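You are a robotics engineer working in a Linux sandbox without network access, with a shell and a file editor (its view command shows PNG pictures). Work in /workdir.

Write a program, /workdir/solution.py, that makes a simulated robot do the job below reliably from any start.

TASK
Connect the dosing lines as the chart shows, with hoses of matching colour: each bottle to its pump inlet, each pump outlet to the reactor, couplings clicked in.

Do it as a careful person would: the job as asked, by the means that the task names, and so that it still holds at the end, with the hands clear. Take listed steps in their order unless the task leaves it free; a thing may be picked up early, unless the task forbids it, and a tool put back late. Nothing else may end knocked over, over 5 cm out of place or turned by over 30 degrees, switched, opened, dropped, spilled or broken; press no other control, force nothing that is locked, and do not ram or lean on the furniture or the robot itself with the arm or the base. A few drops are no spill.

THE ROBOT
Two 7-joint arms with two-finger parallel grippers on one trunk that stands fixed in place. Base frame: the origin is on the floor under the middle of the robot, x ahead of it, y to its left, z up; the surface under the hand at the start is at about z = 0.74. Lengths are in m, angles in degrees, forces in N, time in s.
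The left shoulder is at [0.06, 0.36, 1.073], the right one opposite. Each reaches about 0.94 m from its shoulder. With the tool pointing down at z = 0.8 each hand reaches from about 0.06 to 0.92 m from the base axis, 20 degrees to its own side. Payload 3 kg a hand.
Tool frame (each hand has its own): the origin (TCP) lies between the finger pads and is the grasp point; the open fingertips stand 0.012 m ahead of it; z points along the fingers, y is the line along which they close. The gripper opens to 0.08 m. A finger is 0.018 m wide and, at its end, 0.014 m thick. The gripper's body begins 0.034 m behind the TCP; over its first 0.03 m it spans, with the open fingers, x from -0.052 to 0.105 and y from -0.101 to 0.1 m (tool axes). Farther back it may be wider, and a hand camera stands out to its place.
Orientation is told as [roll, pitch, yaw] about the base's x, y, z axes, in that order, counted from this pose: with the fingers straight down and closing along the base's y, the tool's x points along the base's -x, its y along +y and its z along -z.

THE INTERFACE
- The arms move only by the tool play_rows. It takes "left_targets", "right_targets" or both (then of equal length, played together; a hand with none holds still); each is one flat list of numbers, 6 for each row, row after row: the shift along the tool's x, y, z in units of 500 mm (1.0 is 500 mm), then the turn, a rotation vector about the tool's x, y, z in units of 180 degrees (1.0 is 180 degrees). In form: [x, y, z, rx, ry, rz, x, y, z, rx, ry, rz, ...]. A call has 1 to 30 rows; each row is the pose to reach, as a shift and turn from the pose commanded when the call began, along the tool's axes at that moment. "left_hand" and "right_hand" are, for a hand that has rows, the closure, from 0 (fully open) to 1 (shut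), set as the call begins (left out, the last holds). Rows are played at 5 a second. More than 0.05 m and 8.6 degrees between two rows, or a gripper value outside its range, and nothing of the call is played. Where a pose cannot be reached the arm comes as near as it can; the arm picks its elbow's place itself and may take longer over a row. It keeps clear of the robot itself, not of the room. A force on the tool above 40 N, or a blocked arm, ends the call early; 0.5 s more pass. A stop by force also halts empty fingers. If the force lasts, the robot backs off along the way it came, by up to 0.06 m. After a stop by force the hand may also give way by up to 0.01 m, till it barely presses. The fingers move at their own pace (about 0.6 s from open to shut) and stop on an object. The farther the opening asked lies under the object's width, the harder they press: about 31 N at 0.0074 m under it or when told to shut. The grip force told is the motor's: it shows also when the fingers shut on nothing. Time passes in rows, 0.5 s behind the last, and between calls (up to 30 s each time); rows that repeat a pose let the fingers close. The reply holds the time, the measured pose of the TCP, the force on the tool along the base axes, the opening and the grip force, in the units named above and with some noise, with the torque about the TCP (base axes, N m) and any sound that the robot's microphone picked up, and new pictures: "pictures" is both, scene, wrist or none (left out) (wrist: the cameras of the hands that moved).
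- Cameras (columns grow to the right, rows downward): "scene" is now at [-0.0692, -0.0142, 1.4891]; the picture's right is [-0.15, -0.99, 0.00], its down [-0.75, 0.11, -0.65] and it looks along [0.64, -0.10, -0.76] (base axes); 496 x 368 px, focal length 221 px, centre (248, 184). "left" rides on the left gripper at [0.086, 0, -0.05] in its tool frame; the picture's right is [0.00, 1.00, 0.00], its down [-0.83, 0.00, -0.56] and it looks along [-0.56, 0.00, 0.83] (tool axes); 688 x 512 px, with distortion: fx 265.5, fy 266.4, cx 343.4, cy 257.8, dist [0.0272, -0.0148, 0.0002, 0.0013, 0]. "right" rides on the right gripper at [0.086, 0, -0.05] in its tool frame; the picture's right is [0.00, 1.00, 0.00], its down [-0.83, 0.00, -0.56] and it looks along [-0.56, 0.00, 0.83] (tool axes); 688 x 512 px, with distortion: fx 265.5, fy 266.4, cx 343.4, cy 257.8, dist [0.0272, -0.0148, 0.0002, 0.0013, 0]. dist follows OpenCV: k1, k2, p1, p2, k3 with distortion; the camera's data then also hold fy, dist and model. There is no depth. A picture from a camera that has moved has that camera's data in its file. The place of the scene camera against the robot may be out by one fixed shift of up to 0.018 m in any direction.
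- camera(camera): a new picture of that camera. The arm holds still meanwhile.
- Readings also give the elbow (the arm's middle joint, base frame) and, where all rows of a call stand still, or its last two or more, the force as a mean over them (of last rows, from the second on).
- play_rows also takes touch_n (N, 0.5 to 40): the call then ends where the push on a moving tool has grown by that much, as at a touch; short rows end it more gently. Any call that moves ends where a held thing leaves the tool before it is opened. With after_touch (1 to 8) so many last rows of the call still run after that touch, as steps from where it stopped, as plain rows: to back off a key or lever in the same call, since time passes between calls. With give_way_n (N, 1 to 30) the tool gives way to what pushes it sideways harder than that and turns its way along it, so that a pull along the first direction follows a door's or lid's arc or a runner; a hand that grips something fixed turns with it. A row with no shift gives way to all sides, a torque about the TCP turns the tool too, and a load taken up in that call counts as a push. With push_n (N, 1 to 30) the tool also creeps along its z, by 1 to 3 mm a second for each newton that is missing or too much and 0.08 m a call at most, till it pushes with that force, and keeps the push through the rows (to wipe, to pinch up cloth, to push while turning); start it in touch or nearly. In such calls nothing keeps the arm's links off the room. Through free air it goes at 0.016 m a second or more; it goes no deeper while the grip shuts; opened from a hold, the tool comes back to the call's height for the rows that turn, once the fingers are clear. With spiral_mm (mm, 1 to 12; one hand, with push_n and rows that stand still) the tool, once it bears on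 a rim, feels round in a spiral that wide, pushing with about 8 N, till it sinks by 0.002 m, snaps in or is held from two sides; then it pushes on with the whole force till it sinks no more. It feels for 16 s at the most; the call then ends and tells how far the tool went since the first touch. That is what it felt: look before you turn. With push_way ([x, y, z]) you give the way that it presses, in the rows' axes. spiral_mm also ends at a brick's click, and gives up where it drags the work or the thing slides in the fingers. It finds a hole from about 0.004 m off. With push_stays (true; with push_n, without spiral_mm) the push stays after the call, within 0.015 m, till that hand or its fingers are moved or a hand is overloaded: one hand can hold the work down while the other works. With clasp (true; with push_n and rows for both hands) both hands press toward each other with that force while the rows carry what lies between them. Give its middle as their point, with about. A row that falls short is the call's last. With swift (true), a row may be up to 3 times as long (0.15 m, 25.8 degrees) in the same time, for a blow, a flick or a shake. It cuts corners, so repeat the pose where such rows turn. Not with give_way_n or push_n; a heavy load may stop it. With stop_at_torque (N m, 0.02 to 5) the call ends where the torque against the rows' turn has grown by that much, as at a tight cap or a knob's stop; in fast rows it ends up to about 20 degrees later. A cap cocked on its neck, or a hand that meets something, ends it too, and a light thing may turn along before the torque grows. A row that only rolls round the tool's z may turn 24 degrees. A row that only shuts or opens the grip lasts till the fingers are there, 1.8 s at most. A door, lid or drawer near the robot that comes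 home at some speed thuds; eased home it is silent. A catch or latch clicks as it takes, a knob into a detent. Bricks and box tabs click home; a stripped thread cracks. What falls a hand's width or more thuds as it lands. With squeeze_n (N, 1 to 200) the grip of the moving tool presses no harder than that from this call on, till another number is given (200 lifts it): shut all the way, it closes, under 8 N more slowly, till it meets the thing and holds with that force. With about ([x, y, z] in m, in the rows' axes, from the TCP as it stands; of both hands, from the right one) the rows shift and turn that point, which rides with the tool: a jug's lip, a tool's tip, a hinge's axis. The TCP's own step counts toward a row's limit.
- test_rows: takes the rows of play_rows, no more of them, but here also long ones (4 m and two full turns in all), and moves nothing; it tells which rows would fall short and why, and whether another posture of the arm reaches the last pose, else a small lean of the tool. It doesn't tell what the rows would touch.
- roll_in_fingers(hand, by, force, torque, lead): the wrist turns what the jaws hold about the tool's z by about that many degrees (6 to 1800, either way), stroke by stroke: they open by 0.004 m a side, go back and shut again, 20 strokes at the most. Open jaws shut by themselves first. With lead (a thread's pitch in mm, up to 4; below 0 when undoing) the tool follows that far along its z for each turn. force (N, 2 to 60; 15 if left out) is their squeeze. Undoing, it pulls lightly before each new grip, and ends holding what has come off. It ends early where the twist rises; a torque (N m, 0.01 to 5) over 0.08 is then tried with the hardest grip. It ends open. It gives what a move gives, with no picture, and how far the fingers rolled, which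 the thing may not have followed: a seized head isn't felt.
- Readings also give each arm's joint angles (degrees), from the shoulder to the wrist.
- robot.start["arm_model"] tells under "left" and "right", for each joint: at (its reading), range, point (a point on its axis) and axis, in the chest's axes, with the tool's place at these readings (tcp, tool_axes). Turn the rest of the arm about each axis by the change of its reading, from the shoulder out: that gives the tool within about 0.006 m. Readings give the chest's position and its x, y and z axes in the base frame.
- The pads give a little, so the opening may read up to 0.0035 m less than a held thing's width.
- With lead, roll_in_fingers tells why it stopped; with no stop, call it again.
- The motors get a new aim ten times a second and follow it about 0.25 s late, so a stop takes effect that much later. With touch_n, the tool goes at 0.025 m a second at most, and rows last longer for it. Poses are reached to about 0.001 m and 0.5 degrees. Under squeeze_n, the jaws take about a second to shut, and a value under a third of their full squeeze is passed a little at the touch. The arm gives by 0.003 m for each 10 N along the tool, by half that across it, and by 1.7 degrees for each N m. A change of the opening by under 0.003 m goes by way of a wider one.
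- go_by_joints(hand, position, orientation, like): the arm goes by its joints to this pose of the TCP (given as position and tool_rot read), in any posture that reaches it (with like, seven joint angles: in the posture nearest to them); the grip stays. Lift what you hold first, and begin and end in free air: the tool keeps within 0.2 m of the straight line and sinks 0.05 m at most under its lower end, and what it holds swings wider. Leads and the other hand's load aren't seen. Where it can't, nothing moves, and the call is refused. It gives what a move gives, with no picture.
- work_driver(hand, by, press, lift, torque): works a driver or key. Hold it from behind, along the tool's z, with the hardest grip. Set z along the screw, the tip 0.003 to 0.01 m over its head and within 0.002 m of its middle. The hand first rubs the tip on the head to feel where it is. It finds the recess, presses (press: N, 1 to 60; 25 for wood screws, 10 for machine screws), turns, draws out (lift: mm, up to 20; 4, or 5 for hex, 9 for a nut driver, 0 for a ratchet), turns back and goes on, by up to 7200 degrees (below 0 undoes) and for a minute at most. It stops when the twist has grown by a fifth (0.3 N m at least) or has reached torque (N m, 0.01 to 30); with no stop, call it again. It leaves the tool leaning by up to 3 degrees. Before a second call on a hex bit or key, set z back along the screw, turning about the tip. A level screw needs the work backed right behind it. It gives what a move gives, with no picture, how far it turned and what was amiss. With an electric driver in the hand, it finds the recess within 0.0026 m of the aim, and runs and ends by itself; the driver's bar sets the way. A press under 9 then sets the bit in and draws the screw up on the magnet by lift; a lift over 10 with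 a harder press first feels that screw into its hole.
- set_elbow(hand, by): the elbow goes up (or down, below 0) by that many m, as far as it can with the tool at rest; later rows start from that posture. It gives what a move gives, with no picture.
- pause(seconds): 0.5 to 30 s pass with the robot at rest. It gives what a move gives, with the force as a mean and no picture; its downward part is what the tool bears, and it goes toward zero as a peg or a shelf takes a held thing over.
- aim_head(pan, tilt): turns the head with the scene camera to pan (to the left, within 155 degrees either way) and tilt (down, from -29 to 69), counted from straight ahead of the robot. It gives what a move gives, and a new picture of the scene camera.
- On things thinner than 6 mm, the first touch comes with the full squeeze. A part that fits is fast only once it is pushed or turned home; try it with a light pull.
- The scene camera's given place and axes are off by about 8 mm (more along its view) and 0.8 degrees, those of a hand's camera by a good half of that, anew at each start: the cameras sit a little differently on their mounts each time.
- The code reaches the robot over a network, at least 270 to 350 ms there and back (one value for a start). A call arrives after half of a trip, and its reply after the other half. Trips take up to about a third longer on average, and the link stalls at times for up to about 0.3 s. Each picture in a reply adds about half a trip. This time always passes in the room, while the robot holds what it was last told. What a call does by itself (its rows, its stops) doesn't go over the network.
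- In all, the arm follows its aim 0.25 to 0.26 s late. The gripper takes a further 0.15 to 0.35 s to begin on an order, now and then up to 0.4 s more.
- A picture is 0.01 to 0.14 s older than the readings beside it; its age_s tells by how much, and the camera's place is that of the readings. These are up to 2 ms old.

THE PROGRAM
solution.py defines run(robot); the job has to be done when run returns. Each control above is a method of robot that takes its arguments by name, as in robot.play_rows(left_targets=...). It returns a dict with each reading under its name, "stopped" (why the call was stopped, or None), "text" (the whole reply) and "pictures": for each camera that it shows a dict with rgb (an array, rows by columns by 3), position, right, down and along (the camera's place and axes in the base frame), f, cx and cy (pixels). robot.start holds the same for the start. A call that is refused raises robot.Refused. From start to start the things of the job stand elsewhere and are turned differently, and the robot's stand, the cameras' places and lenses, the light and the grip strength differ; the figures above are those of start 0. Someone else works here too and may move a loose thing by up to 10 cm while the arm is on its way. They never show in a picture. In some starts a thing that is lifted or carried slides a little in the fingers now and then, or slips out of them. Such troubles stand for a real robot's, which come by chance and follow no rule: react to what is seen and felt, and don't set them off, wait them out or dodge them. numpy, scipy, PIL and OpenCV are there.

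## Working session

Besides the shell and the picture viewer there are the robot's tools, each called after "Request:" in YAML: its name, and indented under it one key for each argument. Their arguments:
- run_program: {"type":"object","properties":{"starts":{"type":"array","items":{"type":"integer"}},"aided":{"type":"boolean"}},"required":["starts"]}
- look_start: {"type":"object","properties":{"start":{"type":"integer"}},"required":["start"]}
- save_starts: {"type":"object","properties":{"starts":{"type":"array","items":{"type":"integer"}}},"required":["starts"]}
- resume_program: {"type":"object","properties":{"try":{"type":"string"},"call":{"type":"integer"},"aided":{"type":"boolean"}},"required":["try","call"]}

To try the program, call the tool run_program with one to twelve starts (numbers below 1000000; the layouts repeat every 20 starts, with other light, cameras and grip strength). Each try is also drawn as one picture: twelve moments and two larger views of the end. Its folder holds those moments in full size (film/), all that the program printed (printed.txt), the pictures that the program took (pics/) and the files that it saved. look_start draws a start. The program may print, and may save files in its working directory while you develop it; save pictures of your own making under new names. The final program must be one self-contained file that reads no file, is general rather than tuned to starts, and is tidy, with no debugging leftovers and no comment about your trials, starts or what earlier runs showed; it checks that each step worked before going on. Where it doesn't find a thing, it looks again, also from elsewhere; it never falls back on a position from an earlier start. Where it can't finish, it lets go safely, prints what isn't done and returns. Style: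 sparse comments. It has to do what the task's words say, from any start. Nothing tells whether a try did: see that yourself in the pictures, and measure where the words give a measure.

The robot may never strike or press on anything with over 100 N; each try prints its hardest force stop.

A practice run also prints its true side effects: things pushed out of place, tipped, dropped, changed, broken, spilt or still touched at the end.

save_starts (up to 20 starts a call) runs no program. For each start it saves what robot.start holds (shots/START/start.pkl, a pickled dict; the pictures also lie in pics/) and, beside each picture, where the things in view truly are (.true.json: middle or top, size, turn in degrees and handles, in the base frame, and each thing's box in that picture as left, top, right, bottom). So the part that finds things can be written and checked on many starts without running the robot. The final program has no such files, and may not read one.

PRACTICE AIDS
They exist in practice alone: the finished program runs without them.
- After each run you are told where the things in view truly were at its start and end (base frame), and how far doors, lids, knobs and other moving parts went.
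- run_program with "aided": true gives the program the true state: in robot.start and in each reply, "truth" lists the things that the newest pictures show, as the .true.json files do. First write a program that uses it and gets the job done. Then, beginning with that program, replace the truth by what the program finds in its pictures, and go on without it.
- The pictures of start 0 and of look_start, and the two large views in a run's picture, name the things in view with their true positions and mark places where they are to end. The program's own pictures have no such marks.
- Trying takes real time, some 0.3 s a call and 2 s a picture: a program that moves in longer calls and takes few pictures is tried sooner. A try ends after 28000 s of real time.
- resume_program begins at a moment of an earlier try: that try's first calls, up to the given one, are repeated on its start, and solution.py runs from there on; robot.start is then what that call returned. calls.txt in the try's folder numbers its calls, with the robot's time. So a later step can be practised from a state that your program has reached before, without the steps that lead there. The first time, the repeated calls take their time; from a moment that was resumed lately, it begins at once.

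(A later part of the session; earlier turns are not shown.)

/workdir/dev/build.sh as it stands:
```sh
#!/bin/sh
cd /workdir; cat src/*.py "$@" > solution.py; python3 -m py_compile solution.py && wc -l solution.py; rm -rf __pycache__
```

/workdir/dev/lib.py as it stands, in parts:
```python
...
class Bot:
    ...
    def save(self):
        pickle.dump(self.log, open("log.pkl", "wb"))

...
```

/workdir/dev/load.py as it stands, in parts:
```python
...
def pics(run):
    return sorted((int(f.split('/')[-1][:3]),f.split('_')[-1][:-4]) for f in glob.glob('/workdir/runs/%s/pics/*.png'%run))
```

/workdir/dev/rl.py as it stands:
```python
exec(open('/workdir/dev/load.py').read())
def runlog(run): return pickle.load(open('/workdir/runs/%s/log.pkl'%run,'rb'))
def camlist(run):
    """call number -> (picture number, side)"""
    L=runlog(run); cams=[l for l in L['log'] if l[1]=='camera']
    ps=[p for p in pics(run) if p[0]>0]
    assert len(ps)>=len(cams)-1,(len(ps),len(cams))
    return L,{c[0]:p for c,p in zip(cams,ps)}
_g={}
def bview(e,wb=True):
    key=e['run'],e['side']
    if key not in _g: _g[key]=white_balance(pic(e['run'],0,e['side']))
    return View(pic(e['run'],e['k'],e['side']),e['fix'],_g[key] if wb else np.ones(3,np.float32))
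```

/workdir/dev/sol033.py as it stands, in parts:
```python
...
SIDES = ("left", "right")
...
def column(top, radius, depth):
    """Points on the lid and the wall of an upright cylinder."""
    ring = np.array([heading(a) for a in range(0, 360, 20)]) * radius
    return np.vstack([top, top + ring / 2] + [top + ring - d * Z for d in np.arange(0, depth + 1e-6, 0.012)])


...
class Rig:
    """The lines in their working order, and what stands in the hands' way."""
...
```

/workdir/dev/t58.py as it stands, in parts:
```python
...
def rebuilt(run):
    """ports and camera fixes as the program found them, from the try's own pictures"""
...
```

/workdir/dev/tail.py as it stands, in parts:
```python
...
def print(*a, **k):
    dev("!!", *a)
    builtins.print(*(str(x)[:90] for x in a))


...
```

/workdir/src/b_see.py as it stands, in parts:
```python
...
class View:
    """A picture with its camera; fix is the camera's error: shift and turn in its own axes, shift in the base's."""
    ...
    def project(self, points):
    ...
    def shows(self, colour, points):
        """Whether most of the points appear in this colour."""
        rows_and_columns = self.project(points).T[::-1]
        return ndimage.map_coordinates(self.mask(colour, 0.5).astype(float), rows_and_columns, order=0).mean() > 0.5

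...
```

```bash
cd /workdir && cat > dev/ends2.py <<'EOF'
__name__='x'; exec(open('/workdir/dev/t58.py').read())
from PIL import ImageDraw
runs=[d.split('/')[-1] for d in sorted(glob.glob('/workdir/runs/%s_start*'%sys.argv[1]),key=lambda d:int(d.split('start')[1]))]
W=250; sheet=Image.new('RGB',(W*6,W*-(-len(runs)//3)))
for i,run in enumerate(runs):
    ports,fix,gains=rebuilt(run); rig=Rig(ports)
    last=[p for p in pics(run) if p[1] in SIDES][-6:]
    for m,side in enumerate(SIDES):
        vs=[View(pic(run,k,s),fix[s],gains[s]) for k,s in last if s==side]
        mine=[(l.colour,p) for l in rig.lines if l.outer==side for p in l.ports.values()]
        v=max(vs[::-1],key=lambda v:sum(v.shows(c,column(p+0.017*Z,0.006,0)) for c,p in mine))
        px=v.project(np.array([p for _,p in mine])); c=(px.min(0)+px.max(0))/2+[0,12]; r=np.ptp(px,axis=0).max()/2+32
        im=Image.fromarray(np.clip(v.rgb,0,255).astype(np.uint8)).crop((int(c[0]-r),int(c[1]-r),int(c[0]+r),int(c[1]+r))).resize((W,W),Image.LANCZOS)
        ImageDraw.Draw(im).text((3,3),run[9:]+' '+side,fill=(255,0,255)); sheet.paste(im,((i%3*2+m)*W,i//3*W))
sheet.save('/workdir/dev/a.png')
EOF
python3 dev/ends2.py 032
```

```text
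(no output)
```

View /workdir/dev/a.png

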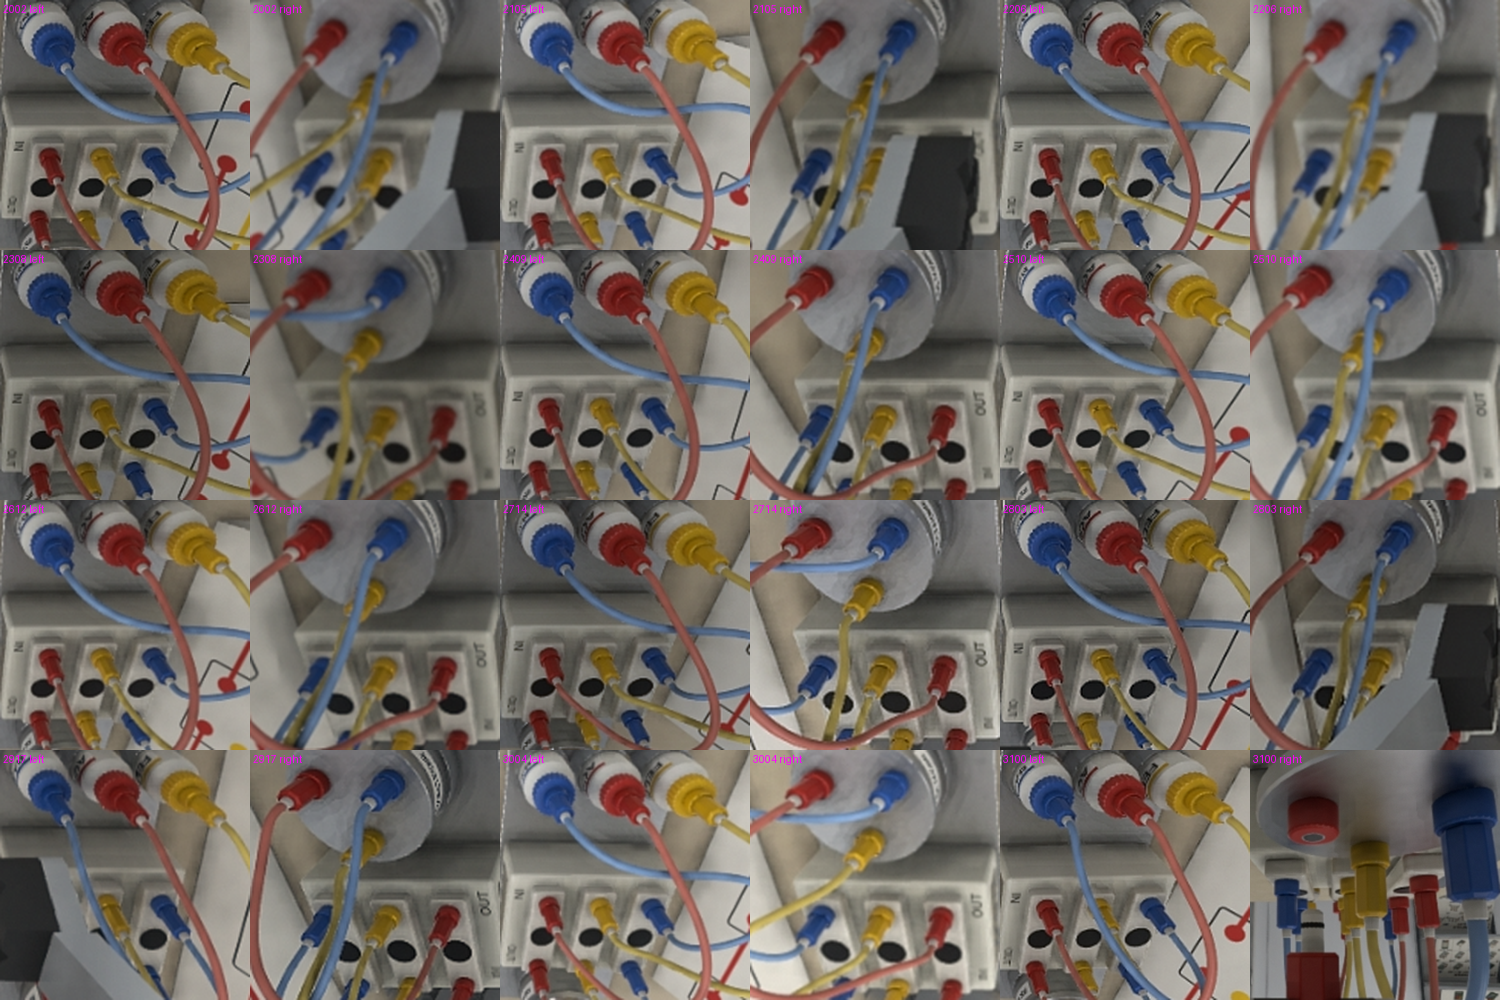

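Request:
run_program:
  starts: [40001,41107,42211,43313,44415,45516,46618,47719,48802,49905,51008,52104]
  aided: false

```text
start 40001: the program ran to its end; ended at 730 s after 351 calls; force stops 0; side effects: none; picture: runs/033_start40001/film.png
truly, at the start (base frame, m): red hose middle [0.288, 0.284, 0.75]; red coupling middle [0.286, 0.464, 0.754], turned 135.0 degrees; red coupling middle [0.29, 0.104, 0.754], turned 133.0 degrees; yellow hose middle [0.335, 0.285, 0.75]; yellow coupling middle [0.333, 0.465, 0.754], turned 135.0 degrees; yellow coupling middle [0.337, 0.105, 0.754], turned 133.0 degrees; blue hose middle [0.382, 0.285, 0.75]; blue coupling middle [0.38, 0.465, 0.754], turned 135.0 degrees; blue coupling middle [0.384, 0.105, 0.754], turned 133.0 degrees; yellow hose middle [0.309, -0.218, 0.75]; yellow coupling middle [0.307, -0.038, 0.754], turned 135.0 degrees; yellow coupling middle [0.31, -0.398, 0.754], turned 133.0 degrees; blue hose middle [0.356, -0.217, 0.75]; blue coupling middle [0.354, -0.037, 0.754], turned 135.0 degrees; blue coupling middle [0.357, -0.397, 0.754], turned 133.0 degrees; red hose middle [0.403, -0.217, 0.75]
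truly, at the end (base frame, m): red hose middle [0.52, 0.11, 0.954]; red coupling middle [0.539, 0.18, 0.86], turned -89.0 degrees; red coupling middle [0.49, 0.059, 0.859], turned -150.0 degrees; yellow hose middle [0.598, 0.1, 0.944]; yellow coupling middle [0.601, 0.18, 0.86], turned -90.0 degrees; yellow coupling middle [0.544, 0.059, 0.859], turned -116.0 degrees; blue hose middle [0.573, 0.133, 0.927]; blue coupling middle [0.477, 0.179, 0.86], turned -102.0 degrees; blue coupling middle [0.598, 0.06, 0.859], turned -150.0 degrees; yellow hose middle [0.536, -0.056, 0.956]; yellow coupling middle [0.544, -0.031, 0.859], turned -36.0 degrees; yellow coupling middle [0.541, -0.108, 0.859], turned -54.0 degrees; blue hose middle [0.548, -0.075, 0.948]; blue coupling middle [0.598, -0.03, 0.859], turned -43.0 degrees; blue coupling middle [0.512, -0.157, 0.859], turned -88.0 degrees; red hose middle [0.535, -0.102, 0.952]

start 41107: the program ran to its end; ended at 760 s after 358 calls; force stops 0; side effects: none; picture: runs/033_start41107/film.png
truly, at the start (base frame, m): red hose middle [0.297, 0.059, 0.75]; red coupling middle [0.302, 0.239, 0.754], turned 133.0 degrees; red coupling middle [0.292, -0.121, 0.754], turned 131.0 degrees; yellow hose middle [0.344, 0.058, 0.75]; yellow coupling middle [0.349, 0.238, 0.754], turned 133.0 degrees; yellow coupling middle [0.339, -0.122, 0.754], turned 131.0 degrees; blue hose middle [0.391, 0.057, 0.75]; blue coupling middle [0.396, 0.237, 0.754], turned 133.0 degrees; blue coupling middle [0.386, -0.123, 0.754], turned 131.0 degrees; yellow hose middle [0.289, -0.398, 0.75]; yellow coupling middle [0.282, -0.218, 0.754], turned 137.0 degrees; yellow coupling middle [0.296, -0.578, 0.754],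 turned 135.0 degrees; blue hose middle [0.336, -0.396, 0.75]; blue coupling middle [0.329, -0.217, 0.754], turned 137.0 degrees; blue coupling middle [0.343, -0.576, 0.754], turned 135.0 degrees; red hose middle [0.383, -0.395, 0.75]
truly, at the end (base frame, m): red hose middle [0.529, -0.316, 0.952]; red coupling middle [0.482, -0.248, 0.859], turned -17.0 degrees; red coupling middle [0.561, -0.376, 0.859], turned -80.0 degrees; yellow hose middle [0.587, -0.096, 0.95]; yellow coupling middle [0.593, -0.037, 0.86], turned -103.0 degrees; yellow coupling middle [0.536, -0.158, 0.859], turned -141.0 degrees; blue hose middle [0.568, -0.083, 0.917]; blue coupling middle [0.469, -0.039, 0.86], turned -101.0 degrees; blue coupling middle [0.59, -0.158, 0.859], turned -147.0 degrees; yellow hose middle [0.532, -0.267, 0.953]; yellow coupling middle [0.536, -0.248, 0.859], turned -37.0 degrees; yellow coupling middle [0.533, -0.326, 0.859], turned -52.0 degrees; blue hose middle [0.593, -0.311, 0.884]; blue coupling middle [0.59, -0.248, 0.859], turned -23.0 degrees; blue coupling middle [0.504, -0.375, 0.859], turned 34.0 degrees; red hose middle [0.52, -0.112, 0.952]

start 42211: the program ran to its end; ended at 757 s after 355 calls; force stops 0; side effects: none; picture: runs/033_start42211/film.png
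truly, at the start (base frame, m): red hose middle [0.296, 0.281, 0.75]; red coupling middle [0.293, 0.461, 0.754], turned 136.0 degrees; red coupling middle [0.299, 0.101, 0.754], turned 133.0 degrees; yellow hose middle [0.343, 0.281, 0.75]; yellow coupling middle [0.34, 0.461, 0.754], turned 136.0 degrees; yellow coupling middle [0.346, 0.101, 0.754], turned 133.0 degrees; blue hose middle [0.39, 0.282, 0.75]; blue coupling middle [0.387, 0.462, 0.754], turned 136.0 degrees; blue coupling middle [0.393, 0.102, 0.754], turned 133.0 degrees; yellow hose middle [0.278, -0.184, 0.75]; yellow coupling middle [0.279, -0.004, 0.754], turned 135.0 degrees; yellow coupling middle [0.278, -0.364, 0.754], turned 132.0 degrees; blue hose middle [0.325, -0.184, 0.75]; blue coupling middle [0.326, -0.004, 0.754], turned 135.0 degrees; blue coupling middle [0.325, -0.364, 0.754], turned 132.0 degrees; red hose middle [0.372, -0.184, 0.75]
truly, at the end (base frame, m): red hose middle [0.528, 0.113, 0.953]; red coupling middle [0.546, 0.182, 0.86], turned -86.0 degrees; red coupling middle [0.493, 0.063, 0.859], turned -141.0 degrees; yellow hose middle [0.603, 0.099, 0.943]; yellow coupling middle [0.547, 0.062, 0.859], turned 31.0 degrees; yellow coupling middle [0.608, 0.181, 0.86], turned 94.0 degrees; blue hose middle [0.547, -0.073, 0.948]; blue coupling middle [0.599, -0.029, 0.859], turned -51.0 degrees; blue coupling middle [0.51, -0.154, 0.859], turned -92.0 degrees; yellow hose middle [0.536, -0.053, 0.955]; yellow coupling middle [0.545, -0.028, 0.859], turned -51.0 degrees; yellow coupling middle [0.539, -0.105, 0.859], turned -53.0 degrees; blue hose middle [0.578, 0.135, 0.927]; blue coupling middle [0.484, 0.183, 0.86], turned -102.0 degrees; blue coupling middle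 [0.601, 0.061, 0.859], turned -154.0 degrees; red hose middle [0.533, -0.097, 0.952]

start 43313: the program ran to its end; ended at 749 s after 359 calls; force stops 0; side effects: none; picture: runs/033_start43313/film.png
truly, at the start (base frame, m): red hose middle [0.294, 0.204, 0.75]; red coupling middle [0.298, 0.384, 0.754], turned 133.0 degrees; red coupling middle [0.289, 0.024, 0.754], turned 131.0 degrees; yellow hose middle [0.341, 0.203, 0.75]; yellow coupling middle [0.345, 0.383, 0.754], turned 133.0 degrees; yellow coupling middle [0.336, 0.023, 0.754], turned 131.0 degrees; blue hose middle [0.388, 0.201, 0.75]; blue coupling middle [0.392, 0.381, 0.754], turned 133.0 degrees; blue coupling middle [0.383, 0.021, 0.754], turned 131.0 degrees; yellow hose middle [0.291, -0.275, 0.75]; yellow coupling middle [0.287, -0.095, 0.754], turned 136.0 degrees; yellow coupling middle [0.294, -0.455, 0.754], turned 133.0 degrees; blue hose middle [0.338, -0.275, 0.75]; blue coupling middle [0.334, -0.095, 0.754], turned 136.0 degrees; blue coupling middle [0.341, -0.455, 0.754], turned 133.0 degrees; red hose middle [0.385, -0.274, 0.75]
truly, at the end (base frame, m): red hose middle [0.538, -0.135, 0.951]; red coupling middle [0.564, -0.202, 0.859], turned 105.0 degrees; red coupling middle [0.485, -0.075, 0.859], turned 152.0 degrees; yellow hose middle [0.568, -0.113, 0.948]; yellow coupling middle [0.539, -0.075, 0.859], turned -16.0 degrees; yellow coupling middle [0.535, -0.152, 0.859], turned -43.0 degrees; blue hose middle [0.572, 0.09, 0.921]; blue coupling middle [0.473, 0.135, 0.86], turned -101.0 degrees; blue coupling middle [0.593, 0.015, 0.859], turned -147.0 degrees; yellow hose middle [0.591, 0.076, 0.95]; yellow coupling middle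 [0.597, 0.135, 0.86], turned -102.0 degrees; yellow coupling middle [0.539, 0.015, 0.859], turned -145.0 degrees; blue hose middle [0.547, -0.126, 0.95]; blue coupling middle [0.593, -0.075, 0.859], turned -20.0 degrees; blue coupling middle [0.506, -0.202, 0.859], turned -92.0 degrees; red hose middle [0.519, 0.065, 0.954]

start 44415: the program ran to its end; ended at 741 s after 351 calls; force stops 0; side effects: none; picture: runs/033_start44415/film.png
truly, at the start (base frame, m): red hose middle [0.343, 0.202, 0.75]; red coupling middle [0.347, 0.382, 0.754], turned 133.0 degrees; red coupling middle [0.339, 0.022, 0.754], turned 131.0 degrees; yellow hose middle [0.39, 0.201, 0.75]; yellow coupling middle [0.394, 0.381, 0.754], turned 133.0 degrees; yellow coupling middle [0.386, 0.021, 0.754], turned 131.0 degrees; blue hose middle [0.437, 0.2, 0.75]; blue coupling middle [0.441, 0.38, 0.754], turned 133.0 degrees; blue coupling middle [0.433, 0.02, 0.754], turned 131.0 degrees; yellow hose middle [0.353, -0.255, 0.75]; yellow coupling middle [0.353, -0.075, 0.754], turned 135.0 degrees; yellow coupling middle [0.353, -0.435, 0.754], turned 132.0 degrees; blue hose middle [0.4, -0.255, 0.75]; blue coupling middle [0.4, -0.075, 0.754], turned 135.0 degrees; blue coupling middle [0.4, -0.435, 0.754], turned 132.0 degrees; red hose middle [0.447, -0.255, 0.75]
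truly, at the end (base frame, m): red hose middle [0.586, -0.136, 0.952]; red coupling middle [0.535, -0.075, 0.859], turned -20.0 degrees; red coupling middle [0.614, -0.202, 0.859], turned -77.0 degrees; yellow hose middle [0.636, 0.074, 0.952]; yellow coupling middle [0.647, 0.135, 0.86], turned -102.0 degrees; yellow coupling middle [0.589, 0.015, 0.859], turned -136.0 degrees; blue hose middle [0.597, -0.122, 0.949]; blue coupling middle [0.643, -0.075, 0.859], turned -38.0 degrees; blue coupling middle [0.556, -0.202, 0.859], turned -94.0 degrees; yellow hose middle [0.588, -0.1, 0.956]; yellow coupling middle [0.589, -0.075, 0.859], turned -15.0 degrees; yellow coupling middle [0.585, -0.152, 0.859], turned -50.0 degrees; blue hose middle [0.59, 0.068, 0.948]; blue coupling middle [0.523, 0.135, 0.86], turned -94.0 degrees; blue coupling middle [0.643, 0.015, 0.859], turned -137.0 degrees; red hose middle [0.567, 0.06, 0.953]

start 45516: the program ran to its end; ended at 779 s after 358 calls; force stops 0; side effects: none; picture: runs/033_start45516/film.png
truly, at the start (base frame, m): red hose middle [0.341, 0.165, 0.75]; red coupling middle [0.349, 0.345, 0.754], turned 132.0 degrees; red coupling middle [0.332, -0.014, 0.754], turned 130.0 degrees; yellow hose middle [0.387, 0.163, 0.75]; yellow coupling middle [0.396, 0.343, 0.754], turned 132.0 degrees; yellow coupling middle [0.379, -0.017, 0.754], turned 130.0 degrees; blue hose middle [0.434, 0.161, 0.75]; blue coupling middle [0.442, 0.341, 0.754], turned 132.0 degrees; blue coupling middle [0.426, -0.019, 0.754], turned 130.0 degrees; yellow hose middle [0.348, -0.29, 0.75]; yellow coupling middle [0.349, -0.109, 0.754], turned 135.0 degrees; yellow coupling middle [0.348, -0.47, 0.754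], turned 132.0 degrees; blue hose middle [0.395, -0.29, 0.75]; blue coupling middle [0.396, -0.11, 0.754], turned 135.0 degrees; blue coupling middle [0.395, -0.47, 0.754], turned 132.0 degrees; red hose middle [0.442, -0.29, 0.75]
truly, at the end (base frame, m): red hose middle [0.585, -0.209, 0.952]; red coupling middle [0.536, -0.144, 0.859], turned -28.0 degrees; red coupling middle [0.616, -0.271, 0.859], turned -78.0 degrees; yellow hose middle [0.643, 0.003, 0.948]; yellow coupling middle [0.644, 0.068, 0.86], turned -101.0 degrees; yellow coupling middle [0.588, -0.053, 0.859], turned -135.0 degrees; blue hose middle [0.598, -0.191, 0.95]; blue coupling middle [0.644, -0.142, 0.86], turned -18.0 degrees; blue coupling middle [0.559, -0.27, 0.859], turned -94.0 degrees; yellow hose middle [0.588, -0.171, 0.956]; yellow coupling middle [0.59, -0.143, 0.859], turned -22.0 degrees; yellow coupling middle [0.587, -0.221, 0.859], turned -46.0 degrees; blue hose middle [0.587, 0.0, 0.949]; blue coupling middle [0.52, 0.066, 0.86], turned -86.0 degrees; blue coupling middle [0.642, -0.052, 0.859], turned -137.0 degrees; red hose middle [0.567, -0.008, 0.953]

start 46618: the program ran to its end; ended at 743 s after 357 calls; force stops 0; side effects: none; picture: runs/033_start46618/film.png
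truly, at the start (base frame, m): red hose middle [0.345, 0.26, 0.75]; red coupling middle [0.339, 0.439, 0.754], turned 137.0 degrees; red coupling middle [0.35, 0.08, 0.754], turned 134.0 degrees; yellow hose middle [0.392, 0.261, 0.75]; yellow coupling middle [0.386, 0.441, 0.754], turned 137.0 degrees; yellow coupling middle [0.397, 0.081, 0.754], turned 134.0 degrees; blue hose middle [0.439, 0.263, 0.75]; blue coupling middle [0.433, 0.442, 0.754], turned 137.0 degrees; blue coupling middle [0.444, 0.083, 0.754], turned 134.0 degrees; yellow hose middle [0.353, -0.205, 0.75]; yellow coupling middle [0.353, -0.025, 0.754], turned 135.0 degrees; yellow coupling middle [0.353, -0.385, 0.754], turned 132.0 degrees; blue hose middle [0.4, -0.205, 0.75]; blue coupling middle [0.4, -0.025, 0.754], turned 135.0 degrees; blue coupling middle [0.4, -0.385, 0.754], turned 132.0 degrees; red hose middle [0.447, -0.205, 0.75]
truly, at the end (base frame, m): red hose middle [0.573, 0.11, 0.951]; red coupling middle [0.585, 0.186, 0.86], turned -89.0 degrees; red coupling middle [0.535, 0.065, 0.859], turned -139.0 degrees; yellow hose middle [0.584, -0.051, 0.956]; yellow coupling middle [0.589, -0.025, 0.859], turned -53.0 degrees; yellow coupling middle [0.585, -0.102, 0.859], turned -51.0 degrees; blue hose middle [0.595, -0.07, 0.949]; blue coupling middle [0.643, -0.025, 0.859], turned -24.0 degrees; blue coupling middle [0.557, -0.152, 0.859], turned -90.0 degrees; yellow hose middle [0.64, 0.12, 0.95]; yellow coupling middle [0.647, 0.186, 0.86], turned -104.0 degrees; yellow coupling middle [0.589, 0.065, 0.859], turned -161.0 degrees; blue hose middle [0.585, 0.116, 0.949]; blue coupling middle [0.523, 0.185, 0.86], turned -91.0 degrees; blue coupling middle [0.643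, 0.065, 0.859], turned -144.0 degrees; red hose middle [0.582, -0.094, 0.952]
no click

start 47719: the program ran to its end; ended at 719 s after 355 calls; force stops 0; side effects: none; picture: runs/033_start47719/film.png
truly, at the start (base frame, m): red hose middle [0.284, 0.26, 0.75]; red coupling middle [0.281, 0.44, 0.754], turned 136.0 degrees; red coupling middle [0.287, 0.08, 0.754], turned 133.0 degrees; yellow hose middle [0.331, 0.261, 0.75]; yellow coupling middle [0.328, 0.441, 0.754], turned 136.0 degrees; yellow coupling middle [0.334, 0.08, 0.754], turned 133.0 degrees; blue hose middle [0.378, 0.261, 0.75]; blue coupling middle [0.375, 0.441, 0.754], turned 136.0 degrees; blue coupling middle [0.381, 0.081, 0.754], turned 133.0 degrees; yellow hose middle [0.288, -0.221, 0.75]; yellow coupling middle [0.29, -0.041, 0.754], turned 134.0 degrees; yellow coupling middle [0.287, -0.401, 0.754], turned 132.0 degrees; blue hose middle [0.335, -0.222, 0.75]; blue coupling middle [0.337, -0.042, 0.754], turned 134.0 degrees; blue coupling middle [0.334, -0.402, 0.754], turned 132.0 degrees; red hose middle [0.382, -0.222, 0.75]
truly, at the end (base frame, m): red hose middle [0.513, 0.12, 0.955]; red coupling middle [0.535, 0.185, 0.86], turned -90.0 degrees; red coupling middle [0.485, 0.066, 0.859], turned -124.0 degrees; yellow hose middle [0.587, 0.106, 0.948]; yellow coupling middle [0.597, 0.185, 0.86], turned -89.0 degrees; yellow coupling middle [0.539, 0.065, 0.859], turned -149.0 degrees; blue hose middle [0.564, 0.137, 0.934]; blue coupling middle [0.473, 0.185, 0.86], turned -104.0 degrees; blue coupling middle [0.593, 0.065, 0.859], turned -151.0 degrees; yellow hose middle [0.537, -0.055, 0.957]; yellow coupling middle [0.539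, -0.025, 0.859], turned -49.0 degrees; yellow coupling middle [0.534, -0.103, 0.859], turned -51.0 degrees; blue hose middle [0.55, -0.073, 0.949]; blue coupling middle [0.593, -0.025, 0.859], turned -43.0 degrees; blue coupling middle [0.507, -0.152, 0.859], turned -91.0 degrees; red hose middle [0.535, -0.096, 0.95]

start 48802: the program ran to its end; ended at 803 s after 364 calls; force stops 0; side effects: none; picture: runs/033_start48802/film.png
truly, at the start (base frame, m): red hose middle [0.297, 0.216, 0.75]; red coupling middle [0.303, 0.396, 0.754], turned 133.0 degrees; red coupling middle [0.29, 0.036, 0.754], turned 130.0 degrees; yellow hose middle [0.344, 0.214, 0.75]; yellow coupling middle [0.35, 0.394, 0.754], turned 133.0 degrees; yellow coupling middle [0.337, 0.034, 0.754], turned 130.0 degrees; blue hose middle [0.391, 0.212, 0.75]; blue coupling middle [0.397, 0.392, 0.754], turned 133.0 degrees; blue coupling middle [0.384, 0.032, 0.754], turned 130.0 degrees; yellow hose middle [0.297, -0.249, 0.75]; yellow coupling middle [0.299, -0.069, 0.754], turned 134.0 degrees; yellow coupling middle [0.294, -0.429, 0.754], turned 131.0 degrees; blue hose middle [0.344, -0.249, 0.75]; blue coupling middle [0.346, -0.069, 0.754], turned 134.0 degrees; blue coupling middle [0.341, -0.429, 0.754], turned 131.0 degrees; red hose middle [0.391, -0.25, 0.75]
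truly, at the end (base frame, m): red hose middle [0.55, -0.137, 0.951]; red coupling middle [0.497, -0.078, 0.859], turned -18.0 degrees; red coupling middle [0.576, -0.205, 0.859], turned -79.0 degrees; yellow hose middle [0.585, -0.116, 0.945]; yellow coupling middle [0.551, -0.078, 0.86], turned -13.0 degrees; yellow coupling middle [0.547, -0.156, 0.859], turned -38.0 degrees; blue hose middle [0.583, 0.086, 0.924]; blue coupling middle [0.486, 0.132, 0.86], turned -97.0 degrees; blue coupling middle [0.605, 0.012, 0.859], turned -150.0 degrees; yellow hose middle [0.603, 0.075, 0.95]; yellow coupling middle [0.61, 0.132, 0.86], turned -98.0 degrees; yellow coupling middle [0.551, 0.012, 0.859], turned -141.0 degrees; blue hose middle [0.559, -0.129, 0.95]; blue coupling middle [0.605, -0.078, 0.86], turned -61.0 degrees; blue coupling middle [0.519, -0.205, 0.859], turned -92.0 degrees; red hose middle [0.535, 0.063, 0.953]
no click
no click

start 49905: the program ran to its end; ended at 748 s after 356 calls; force stops 0; side effects: none; picture: runs/033_start49905/film.png
truly, at the start (base frame, m): red hose middle [0.298, 0.207, 0.75]; red coupling middle [0.304, 0.387, 0.754], turned 133.0 degrees; red coupling middle [0.292, 0.027, 0.754], turned 130.0 degrees; yellow hose middle [0.345, 0.205, 0.75]; yellow coupling middle [0.351, 0.385, 0.754], turned 133.0 degrees; yellow coupling middle [0.339, 0.026, 0.754], turned 130.0 degrees; blue hose middle [0.392, 0.204, 0.75]; blue coupling middle [0.398, 0.384, 0.754], turned 133.0 degrees; blue coupling middle [0.386, 0.024, 0.754], turned 130.0 degrees; yellow hose middle [0.3, -0.287, 0.75]; yellow coupling middle [0.297, -0.107, 0.754], turned 136.0 degrees; yellow coupling middle [0.303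, -0.467, 0.754], turned 133.0 degrees; blue hose middle [0.347, -0.286, 0.75]; blue coupling middle [0.344, -0.106, 0.754], turned 136.0 degrees; blue coupling middle [0.35, -0.466, 0.754], turned 133.0 degrees; red hose middle [0.394, -0.286, 0.75]
truly, at the end (base frame, m): red hose middle [0.539, -0.135, 0.951]; red coupling middle [0.563, -0.202, 0.859], turned 88.0 degrees; red coupling middle [0.485, -0.075, 0.859], turned 154.0 degrees; yellow hose middle [0.573, -0.114, 0.945]; yellow coupling middle [0.535, -0.152, 0.859], turned 139.0 degrees; yellow coupling middle [0.539, -0.075, 0.859], turned 155.0 degrees; blue hose middle [0.571, 0.089, 0.922]; blue coupling middle [0.473, 0.135, 0.86], turned -102.0 degrees; blue coupling middle [0.593, 0.015, 0.859], turned -150.0 degrees; yellow hose middle [0.592, 0.076, 0.949]; yellow coupling middle [0.597, 0.135, 0.86], turned -112.0 degrees; yellow coupling middle [0.539, 0.015, 0.859], turned -144.0 degrees; blue hose middle [0.551, -0.129, 0.95]; blue coupling middle [0.593, -0.075, 0.859], turned -48.0 degrees; blue coupling middle [0.506, -0.202, 0.859], turned -93.0 degrees; red hose middle [0.519, 0.064, 0.953]

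start 51008: the program ran to its end; ended at 722 s after 351 calls; force stops 0; side effects: none; picture: runs/033_start51008/film.png
truly, at the start (base frame, m): red hose middle [0.289, 0.057, 0.75]; red coupling middle [0.291, 0.238, 0.754], turned 134.0 degrees; red coupling middle [0.288, -0.123, 0.754], turned 132.0 degrees; yellow hose middle [0.336, 0.057, 0.75]; yellow coupling middle [0.338, 0.237, 0.754], turned 134.0 degrees; yellow coupling middle [0.335, -0.123, 0.754], turned 132.0 degrees; blue hose middle [0.383, 0.057, 0.75]; blue coupling middle [0.385, 0.237, 0.754], turned 134.0 degrees; blue coupling middle [0.382, -0.123, 0.754], turned 132.0 degrees; yellow hose middle [0.29, -0.414, 0.75]; yellow coupling middle [0.293, -0.234, 0.754], turned 134.0 degrees; yellow coupling middle [0.288, -0.594, 0.754], turned 131.0 degrees; blue hose middle [0.337, -0.415, 0.75]; blue coupling middle [0.34, -0.235, 0.754], turned 134.0 degrees; blue coupling middle [0.335, -0.595, 0.754], turned 131.0 degrees; red hose middle [0.384, -0.416, 0.75]
truly, at the end (base frame, m): red hose middle [0.541, -0.287, 0.951]; red coupling middle [0.488, -0.222, 0.859], turned -19.0 degrees; red coupling middle [0.568, -0.348, 0.859], turned -84.0 degrees; yellow hose middle [0.592, -0.069, 0.949]; yellow coupling middle [0.597, -0.01, 0.86], turned -99.0 degrees; yellow coupling middle [0.54, -0.132, 0.859], turned -140.0 degrees; blue hose middle [0.573, -0.055, 0.916]; blue coupling middle [0.473, -0.012, 0.86], turned -103.0 degrees; blue coupling middle [0.594, -0.131, 0.859], turned -146.0 degrees; yellow hose middle [0.541, -0.244, 0.955]; yellow coupling middle [0.542, -0.222, 0.859], turned -31.0 degrees; yellow coupling middle [0.539, -0.299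, 0.859], turned -49.0 degrees; blue hose middle [0.604, -0.301, 0.892]; blue coupling middle [0.596, -0.221, 0.859], turned -23.0 degrees; blue coupling middle [0.51, -0.349, 0.859], turned -98.0 degrees; red hose middle [0.523, -0.085, 0.952]

start 52104: the program ran to its end; ended at 861 s after 364 calls; force stops 0; side effects: none; picture: runs/033_start52104/film.png
truly, at the start (base frame, m): red hose middle [0.293, 0.248, 0.75]; red coupling middle [0.297, 0.428, 0.754], turned 133.0 degrees; red coupling middle [0.289, 0.068, 0.754], turned 131.0 degrees; yellow hose middle [0.34, 0.247, 0.75]; yellow coupling middle [0.344, 0.427, 0.754], turned 133.0 degrees; yellow coupling middle [0.336, 0.067, 0.754], turned 131.0 degrees; blue hose middle [0.387, 0.246, 0.75]; blue coupling middle [0.391, 0.426, 0.754], turned 133.0 degrees; blue coupling middle [0.383, 0.066, 0.754], turned 131.0 degrees; yellow hose middle [0.303, -0.205, 0.75]; yellow coupling middle [0.303, -0.025, 0.754], turned 135.0 degrees; yellow coupling middle [0.303, -0.385, 0.754], turned 132.0 degrees; blue hose middle [0.35, -0.205, 0.75]; blue coupling middle [0.35, -0.025, 0.754], turned 135.0 degrees; blue coupling middle [0.35, -0.385, 0.754], turned 132.0 degrees; red hose middle [0.397, -0.205, 0.75]
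truly, at the end (base frame, m): red hose middle [0.54, -0.127, 0.95]; red coupling middle [0.485, -0.059, 0.859], turned -41.0 degrees; red coupling middle [0.562, -0.187, 0.859], turned -74.0 degrees; yellow hose middle [0.567, -0.104, 0.949]; yellow coupling middle [0.539, -0.06, 0.859], turned -24.0 degrees; yellow coupling middle [0.534, -0.137, 0.859], turned -38.0 degrees; blue hose middle [0.573, 0.102, 0.924]; blue coupling middle [0.476, 0.151, 0.86], turned -98.0 degrees; blue coupling middle [0.594, 0.03, 0.859], turned -155.0 degrees; yellow hose middle [0.594, 0.091, 0.949]; yellow coupling middle [0.6, 0.15, 0.86], turned -88.0 degrees; yellow coupling middle [0.54, 0.03, 0.859], turned -140.0 degrees; blue hose middle [0.599, -0.136, 0.884]; blue coupling middle [0.593, -0.06, 0.859], turned -24.0 degrees; blue coupling middle [0.505, -0.186, 0.859], turned -75.0 degrees; red hose middle [0.54, 0.071, 0.943]
no click
no click
```

```bash
cd /workdir && md5sum solution.py && sed -i 's/\[-6:\]/[-4:]/; s/vs=\[View(pic(run,k,s),fix\[s\],gains\[s\]) for k,s in last if s==side\]/vs=[v for v in (View(pic(run,k,s),fix[s],gains[s]) for k,s in last if s==side) if v.place[2]>1.12]/' dev/ends2.py && python3 dev/ends2.py 033 && python3 - <<'EOF'
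import numpy as np
for s in (46618,48802,52104):
    rows=[l.split() for l in open('/workdir/runs/033_start%d/calls.txt'%s) if l.strip()]
    t=np.array([float(r[1]) for r in rows]); dt=np.diff(t,prepend=0)
    print(s,[(int(k+1),float(dt[k].round(1))) for k in np.flatnonzero(dt>14)])
EOF
```

```text
03a9a8bea05fb5b36fd7cbecfa757ce2  solution.py
46618 [(65, 17.9), (291, 15.7)]
48802 [(119, 18.0), (124, 17.9), (241, 18.9)]
52104 [(179, 18.6), (282, 18.2), (287, 18.1), (293, 17.5), (303, 18.6)]
```

View /workdir/dev/a.png

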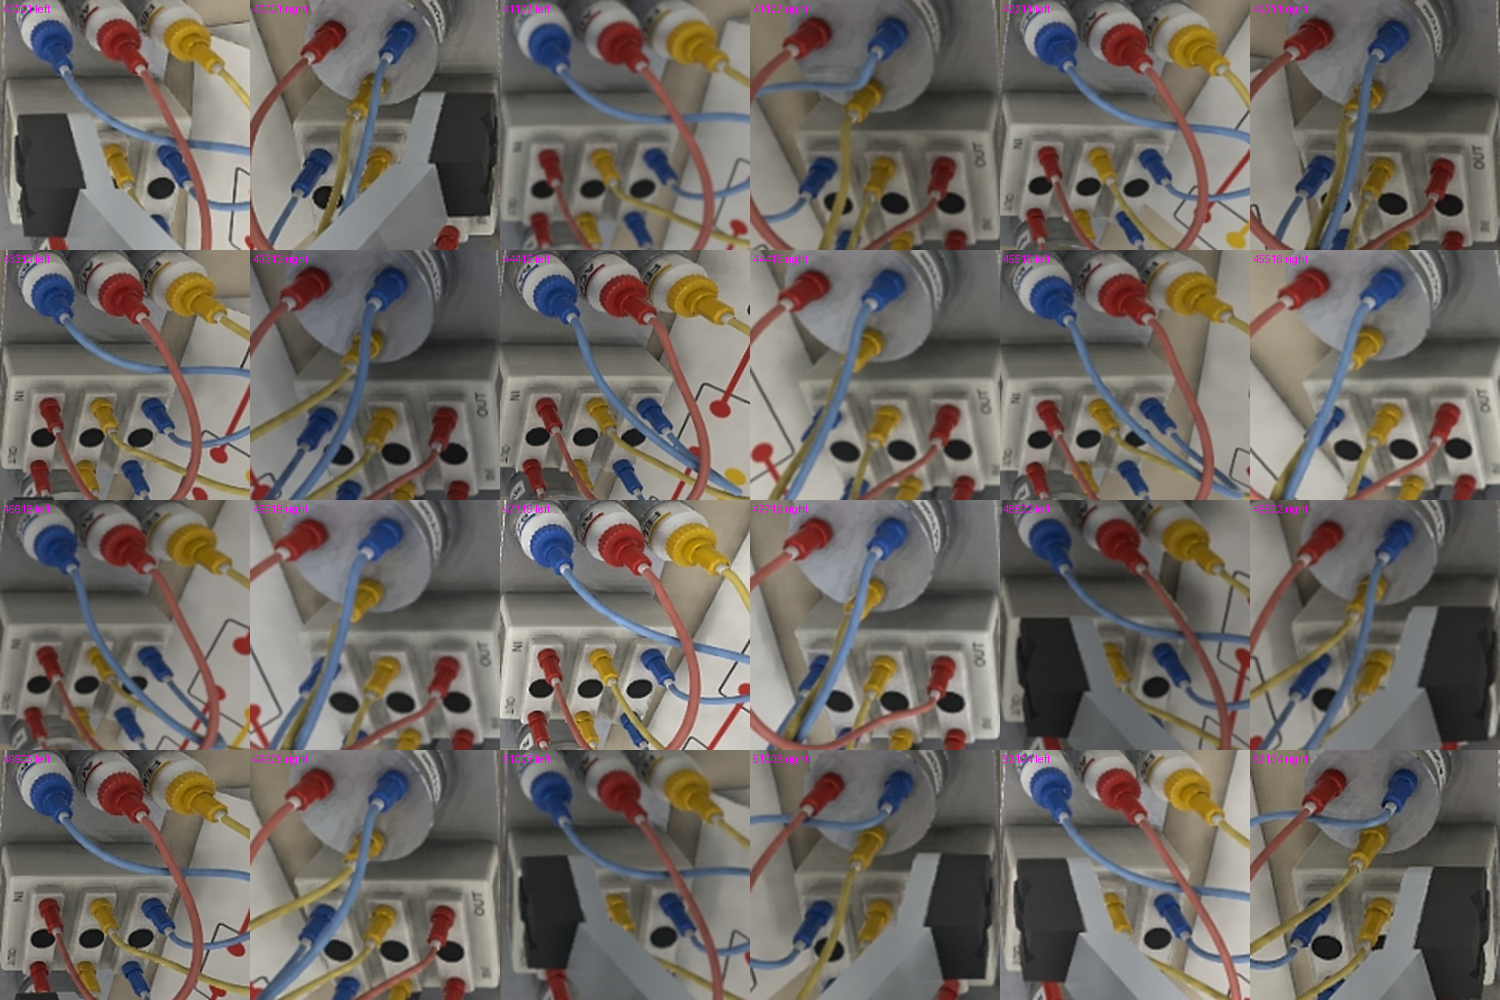

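```bash
cd /workdir && cat > dev/t61.py <<'EOF'
__name__='x'; exec(open('/workdir/dev/t58.py').read())
from PIL import ImageDraw
sheet=Image.new('RGB',(1200,300))
for i,st in enumerate((40001,48802,51008,52104)):
    run='033_start%d'%st; ports,fix,gains=rebuilt(run); rig=Rig(ports)
    vs=[v for v in (View(pic(run,k,s),fix[s],gains[s]) for k,s in [p for p in pics(run) if p[1] in SIDES][-4:]) if v.place[2]>1.12]
    for m,l in enumerate(l for l in rig.lines if l.colour=='red'):
        p=l.ports[l.inner]; v=max(vs,key=lambda v:v.shows('red',column(p+0.017*Z,0.006,0))); c=v.project(p+0.017*Z)[0].astype(int)
        im=Image.fromarray(np.clip(v.rgb,0,255).astype(np.uint8)).crop((c[0]-40,c[1]-20,c[0]+40,c[1]+20)).resize((300,150),Image.BICUBIC)
        ImageDraw.Draw(im).text((3,3),'%d %s'%(st,l.outer),fill=(255,0,255)); sheet.paste(im,(i*300,m*150))
sheet.save('/workdir/dev/b.png')
EOF
python3 dev/t61.py && sh dev/build.sh dev/tail.py
```

```text
1230 solution.py
```

View /workdir/dev/b.png

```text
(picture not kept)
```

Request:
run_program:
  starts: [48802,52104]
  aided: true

```text
start 48802: the program ran to its end; ended at 735 s after 350 calls; force stops 0; side effects: none; picture: runs/034_start48802/film.png
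truly, at the start (base frame, m): red hose middle [0.297, 0.216, 0.75]; red coupling middle [0.303, 0.396, 0.754], turned 133.0 degrees; red coupling middle [0.29, 0.036, 0.754], turned 130.0 degrees; yellow hose middle [0.344, 0.214, 0.75]; yellow coupling middle [0.35, 0.394, 0.754], turned 133.0 degrees; yellow coupling middle [0.337, 0.034, 0.754], turned 130.0 degrees; blue hose middle [0.391, 0.212, 0.75]; blue coupling middle [0.397, 0.392, 0.754], turned 133.0 degrees; blue coupling middle [0.384, 0.032, 0.754], turned 130.0 degrees; yellow hose middle [0.297, -0.249, 0.75]; yellow coupling middle [0.299, -0.069, 0.754], turned 134.0 degrees; yellow coupling middle [0.294, -0.429, 0.754], turned 131.0 degrees; blue hose middle [0.344, -0.249, 0.75]; blue coupling middle [0.346, -0.069, 0.754], turned 134.0 degrees; blue coupling middle [0.341, -0.429, 0.754], turned 131.0 degrees; red hose middle [0.391, -0.25, 0.75]
truly, at the end (base frame, m): red hose middle [0.553, -0.137, 0.95]; red coupling middle [0.497, -0.078, 0.859], turned -18.0 degrees; red coupling middle [0.576, -0.206, 0.859], turned -73.0 degrees; yellow hose middle [0.586, -0.116, 0.944]; yellow coupling middle [0.551, -0.078, 0.859], turned -16.0 degrees; yellow coupling middle [0.548, -0.155, 0.859], turned -27.0 degrees; blue hose middle [0.584, 0.087, 0.92]; blue coupling middle [0.486, 0.132, 0.86], turned -101.0 degrees; blue coupling middle [0.605, 0.012, 0.859], turned -150.0 degrees; yellow hose middle [0.602, 0.075, 0.95]; yellow coupling middle [0.61, 0.132, 0.86], turned -86.0 degrees; yellow coupling middle [0.551, 0.012, 0.859], turned -144.0 degrees; blue hose middle [0.562, -0.132, 0.949]; blue coupling middle [0.605, -0.078, 0.859], turned -37.0 degrees; blue coupling middle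 [0.519, -0.205, 0.859], turned -90.0 degrees; red hose middle [0.534, 0.06, 0.953]

start 52104: the program ran to its end; ended at 763 s after 349 calls; force stops 0; side effects: none; picture: runs/034_start52104/film.png
truly, at the start (base frame, m): red hose middle [0.293, 0.248, 0.75]; red coupling middle [0.297, 0.428, 0.754], turned 133.0 degrees; red coupling middle [0.289, 0.068, 0.754], turned 131.0 degrees; yellow hose middle [0.34, 0.247, 0.75]; yellow coupling middle [0.344, 0.427, 0.754], turned 133.0 degrees; yellow coupling middle [0.336, 0.067, 0.754], turned 131.0 degrees; blue hose middle [0.387, 0.246, 0.75]; blue coupling middle [0.391, 0.426, 0.754], turned 133.0 degrees; blue coupling middle [0.383, 0.066, 0.754], turned 131.0 degrees; yellow hose middle [0.303, -0.205, 0.75]; yellow coupling middle [0.303, -0.025, 0.754], turned 135.0 degrees; yellow coupling middle [0.303, -0.385, 0.754], turned 132.0 degrees; blue hose middle [0.35, -0.205, 0.75]; blue coupling middle [0.35, -0.025, 0.754], turned 135.0 degrees; blue coupling middle [0.35, -0.385, 0.754], turned 132.0 degrees; red hose middle [0.397, -0.205, 0.75]
truly, at the end (base frame, m): red hose middle [0.539, -0.128, 0.951]; red coupling middle [0.485, -0.059, 0.86], turned -38.0 degrees; red coupling middle [0.562, -0.187, 0.859], turned -92.0 degrees; yellow hose middle [0.568, -0.102, 0.948]; yellow coupling middle [0.539, -0.06, 0.859], turned -23.0 degrees; yellow coupling middle [0.534, -0.137, 0.859], turned -38.0 degrees; blue hose middle [0.574, 0.103, 0.925]; blue coupling middle [0.476, 0.151, 0.86], turned -88.0 degrees; blue coupling middle [0.594, 0.03, 0.859], turned -151.0 degrees; yellow hose middle [0.591, 0.092, 0.951]; yellow coupling middle [0.6, 0.15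, 0.861], turned -96.0 degrees; yellow coupling middle [0.54, 0.03, 0.859], turned -141.0 degrees; blue hose middle [0.602, -0.139, 0.898]; blue coupling middle [0.593, -0.06, 0.859], turned -22.0 degrees; blue coupling middle [0.505, -0.186, 0.859], turned -79.0 degrees; red hose middle [0.535, 0.074, 0.947]
```

```bash
cd /workdir && sh dev/build.sh && md5sum solution.py && for s in 48802 52104; do echo == $s; grep -E "RIG|LINE|press|!!" runs/034_start$s/dev.txt | sed -E 's/ q\[[^]]*\]//; s/wall.*//; s/push_in\/|clicked\///' | cut -c1-170; done
```

```text
1111 solution.py
03a9a8bea05fb5b36fd7cbecfa757ce2  solution.py
== 48802
RIG [ 0.552  -0.0332  0.8522] [-3.  -3.2 -0.4 -2.6  2.3 -0.1  0.9 -0.1  0.3] [-0.8  1.2  1.5  5.5  3.4  9.6  0.6  0.8 -2. ]
LINE blue line on the left of the pump {'right': 155, 'left': 95} 
  #64 130.8 press r [0.599 0.009 0.877] F[0 0 0] g0.0146 snap SANK [[-0.0001, 0.0, -0.0087]]
  #71 148.1 press l [0.485 0.141 0.878] F[0 0 1] g0.0153 snap SANK [[0.0, 0.0019, -0.0126]]
LINE blue line on the right of the pump {'left': 160, 'right': 95} 
  #119 248.2 press l [ 0.596 -0.075  0.878] F[1 0 1] g0.0151 snap SANK [[0.0001, -0.0002, -0.0062]]
  #126 264.8 press r [ 0.519 -0.213  0.877] F[1 0 0] g0.0147 snap SANK [[0.0001, -0.0009, -0.0061]]
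LINE yellow line on the left of the pump {'right': 145, 'left': 95} 
  #174 360.5 press r [0.545 0.008 0.876] F[-1  0  0] g0.0141 snap SANK [[-0.0003, -0.0002, -0.0086]]
  #181 376.7 press l [0.609 0.142 0.878] F[0 0 1] g0.0146 snap SANK [[-0.0022, 0.0011, -0.0126]]
LINE yellow line on the right of the pump {'left': 165, 'right': 55} 
  #228 477.1 press l [ 0.544 -0.076  0.876] F[1 1 0] g0.0141 snap SANK [[-0.0005, 0.0001, -0.0064]]
  #235 492.8 press r [ 0.552 -0.162  0.879] F[-1  0  1] g0.0152 snap SANK [[0.0003, -0.0003, -0.0086]]
LINE red line on the left of the pump {'right': 140, 'left': 95} 
  #281 586.9 press r [0.491 0.005 0.877] F[-1  0  1] g0.0151 snap SANK [[-0.0004, -0.0001, -0.0064]]
  #288 603.9 press l [0.547 0.139 0.877] F[0 0 0] g0.0146 snap SANK [[0.0, -0.0005, -0.0063]]
LINE red line on the right of the pump {'left': 165, 'right': 95} 
  #336 703.0 press l [ 0.49  -0.076  0.877] F[1 0 1] g0.0144 snap SANK [[0.0, -0.0001, -0.0086]]
  #343 719.8 press r [ 0.576 -0.215  0.878] F[-1  0  1] g0.0153 snap SANK [[0.0, -0.0003, -0.006]]
== 52104
RIG [ 0.54   -0.0146  0.8517] [ 1.3  0.5  1.9 11.  -3.   3.4  0.5  0.5 -0.2] [-1.5 -2.6 -0.4 -1.2  3.9  9.2 -0.3  0.6 -1.7]
LINE blue line on the left of the pump {'right': 160, 'left': 95} 
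  #65 136.8 press r [0.588 0.027 0.876] F[-1 -1  1] g0.0152 snap SANK [[0.0, 0.0, -0.0064]]
  #72 152.7 press l [0.476 0.161 0.878] F[1 0 1] g0.0148 snap SANK [[-0.0001, 0.0004, -0.0087]]
LINE blue line on the right of the pump {'left': 160, 'right': 95} 
  #119 248.4 press l [ 0.585 -0.057  0.878] F[0 1 0] g0.0148 snap SANK [[0.0, 0.0001, -0.0089]]
  #126 265.3 press r [ 0.505 -0.197  0.876] F[ 1  1 -1] g0.0152 snap SANK [[0.0, -0.0004, -0.006]]
LINE yellow line on the left of the pump {'right': 145, 'left': 95} 
  #173 361.5 press r [0.535 0.026 0.876] F[0 0 1] g0.0148 snap SANK [[-0.0012, -0.0007, -0.0118]]
  #180 390.7 press l [0.602 0.164 0.879] F[ 2  0 -1] g0.0149 snap SANK [[0.003, 0.0039, -0.0053]]
LINE yellow line on the right of the pump {'left': 165, 'right': 55} 
  #228 491.5 press l [ 0.53  -0.057  0.877] F[0 2 1] g0.0148 snap SANK [[-0.0002, 0.0001, -0.0089]]
  #235 507.6 press r [ 0.54  -0.144  0.877] F[-1  1  3] g0.0153 snap SANK [[0.0004, -0.0003, -0.0089]]
LINE red line on the left of the pump {'right': 140, 'left': 95} 
  #281 605.1 press r [0.48  0.027 0.877] F[ 0 -1  0] g0.0152 snap SANK [[-0.0005, 0.0004, -0.0126]]
  #288 631.8 press l [0.54  0.16  0.879] F[-1  0  2] g0.0144 snap SANK [[0.0017, 0.0017, -0.0068]]
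LINE red line on the right of the pump {'left': 145, 'right': 95} 
  #335 730.4 press l [ 0.479 -0.057  0.877] F[2 0 0] g0.0145 snap SANK [[-0.0004, -0.0012, -0.0109]]
  #342 747.1 press r [ 0.561 -0.196  0.877] F[0 0 1] g0.0148 snap SANK [[0.0002, -0.0003, -0.0086]]
```

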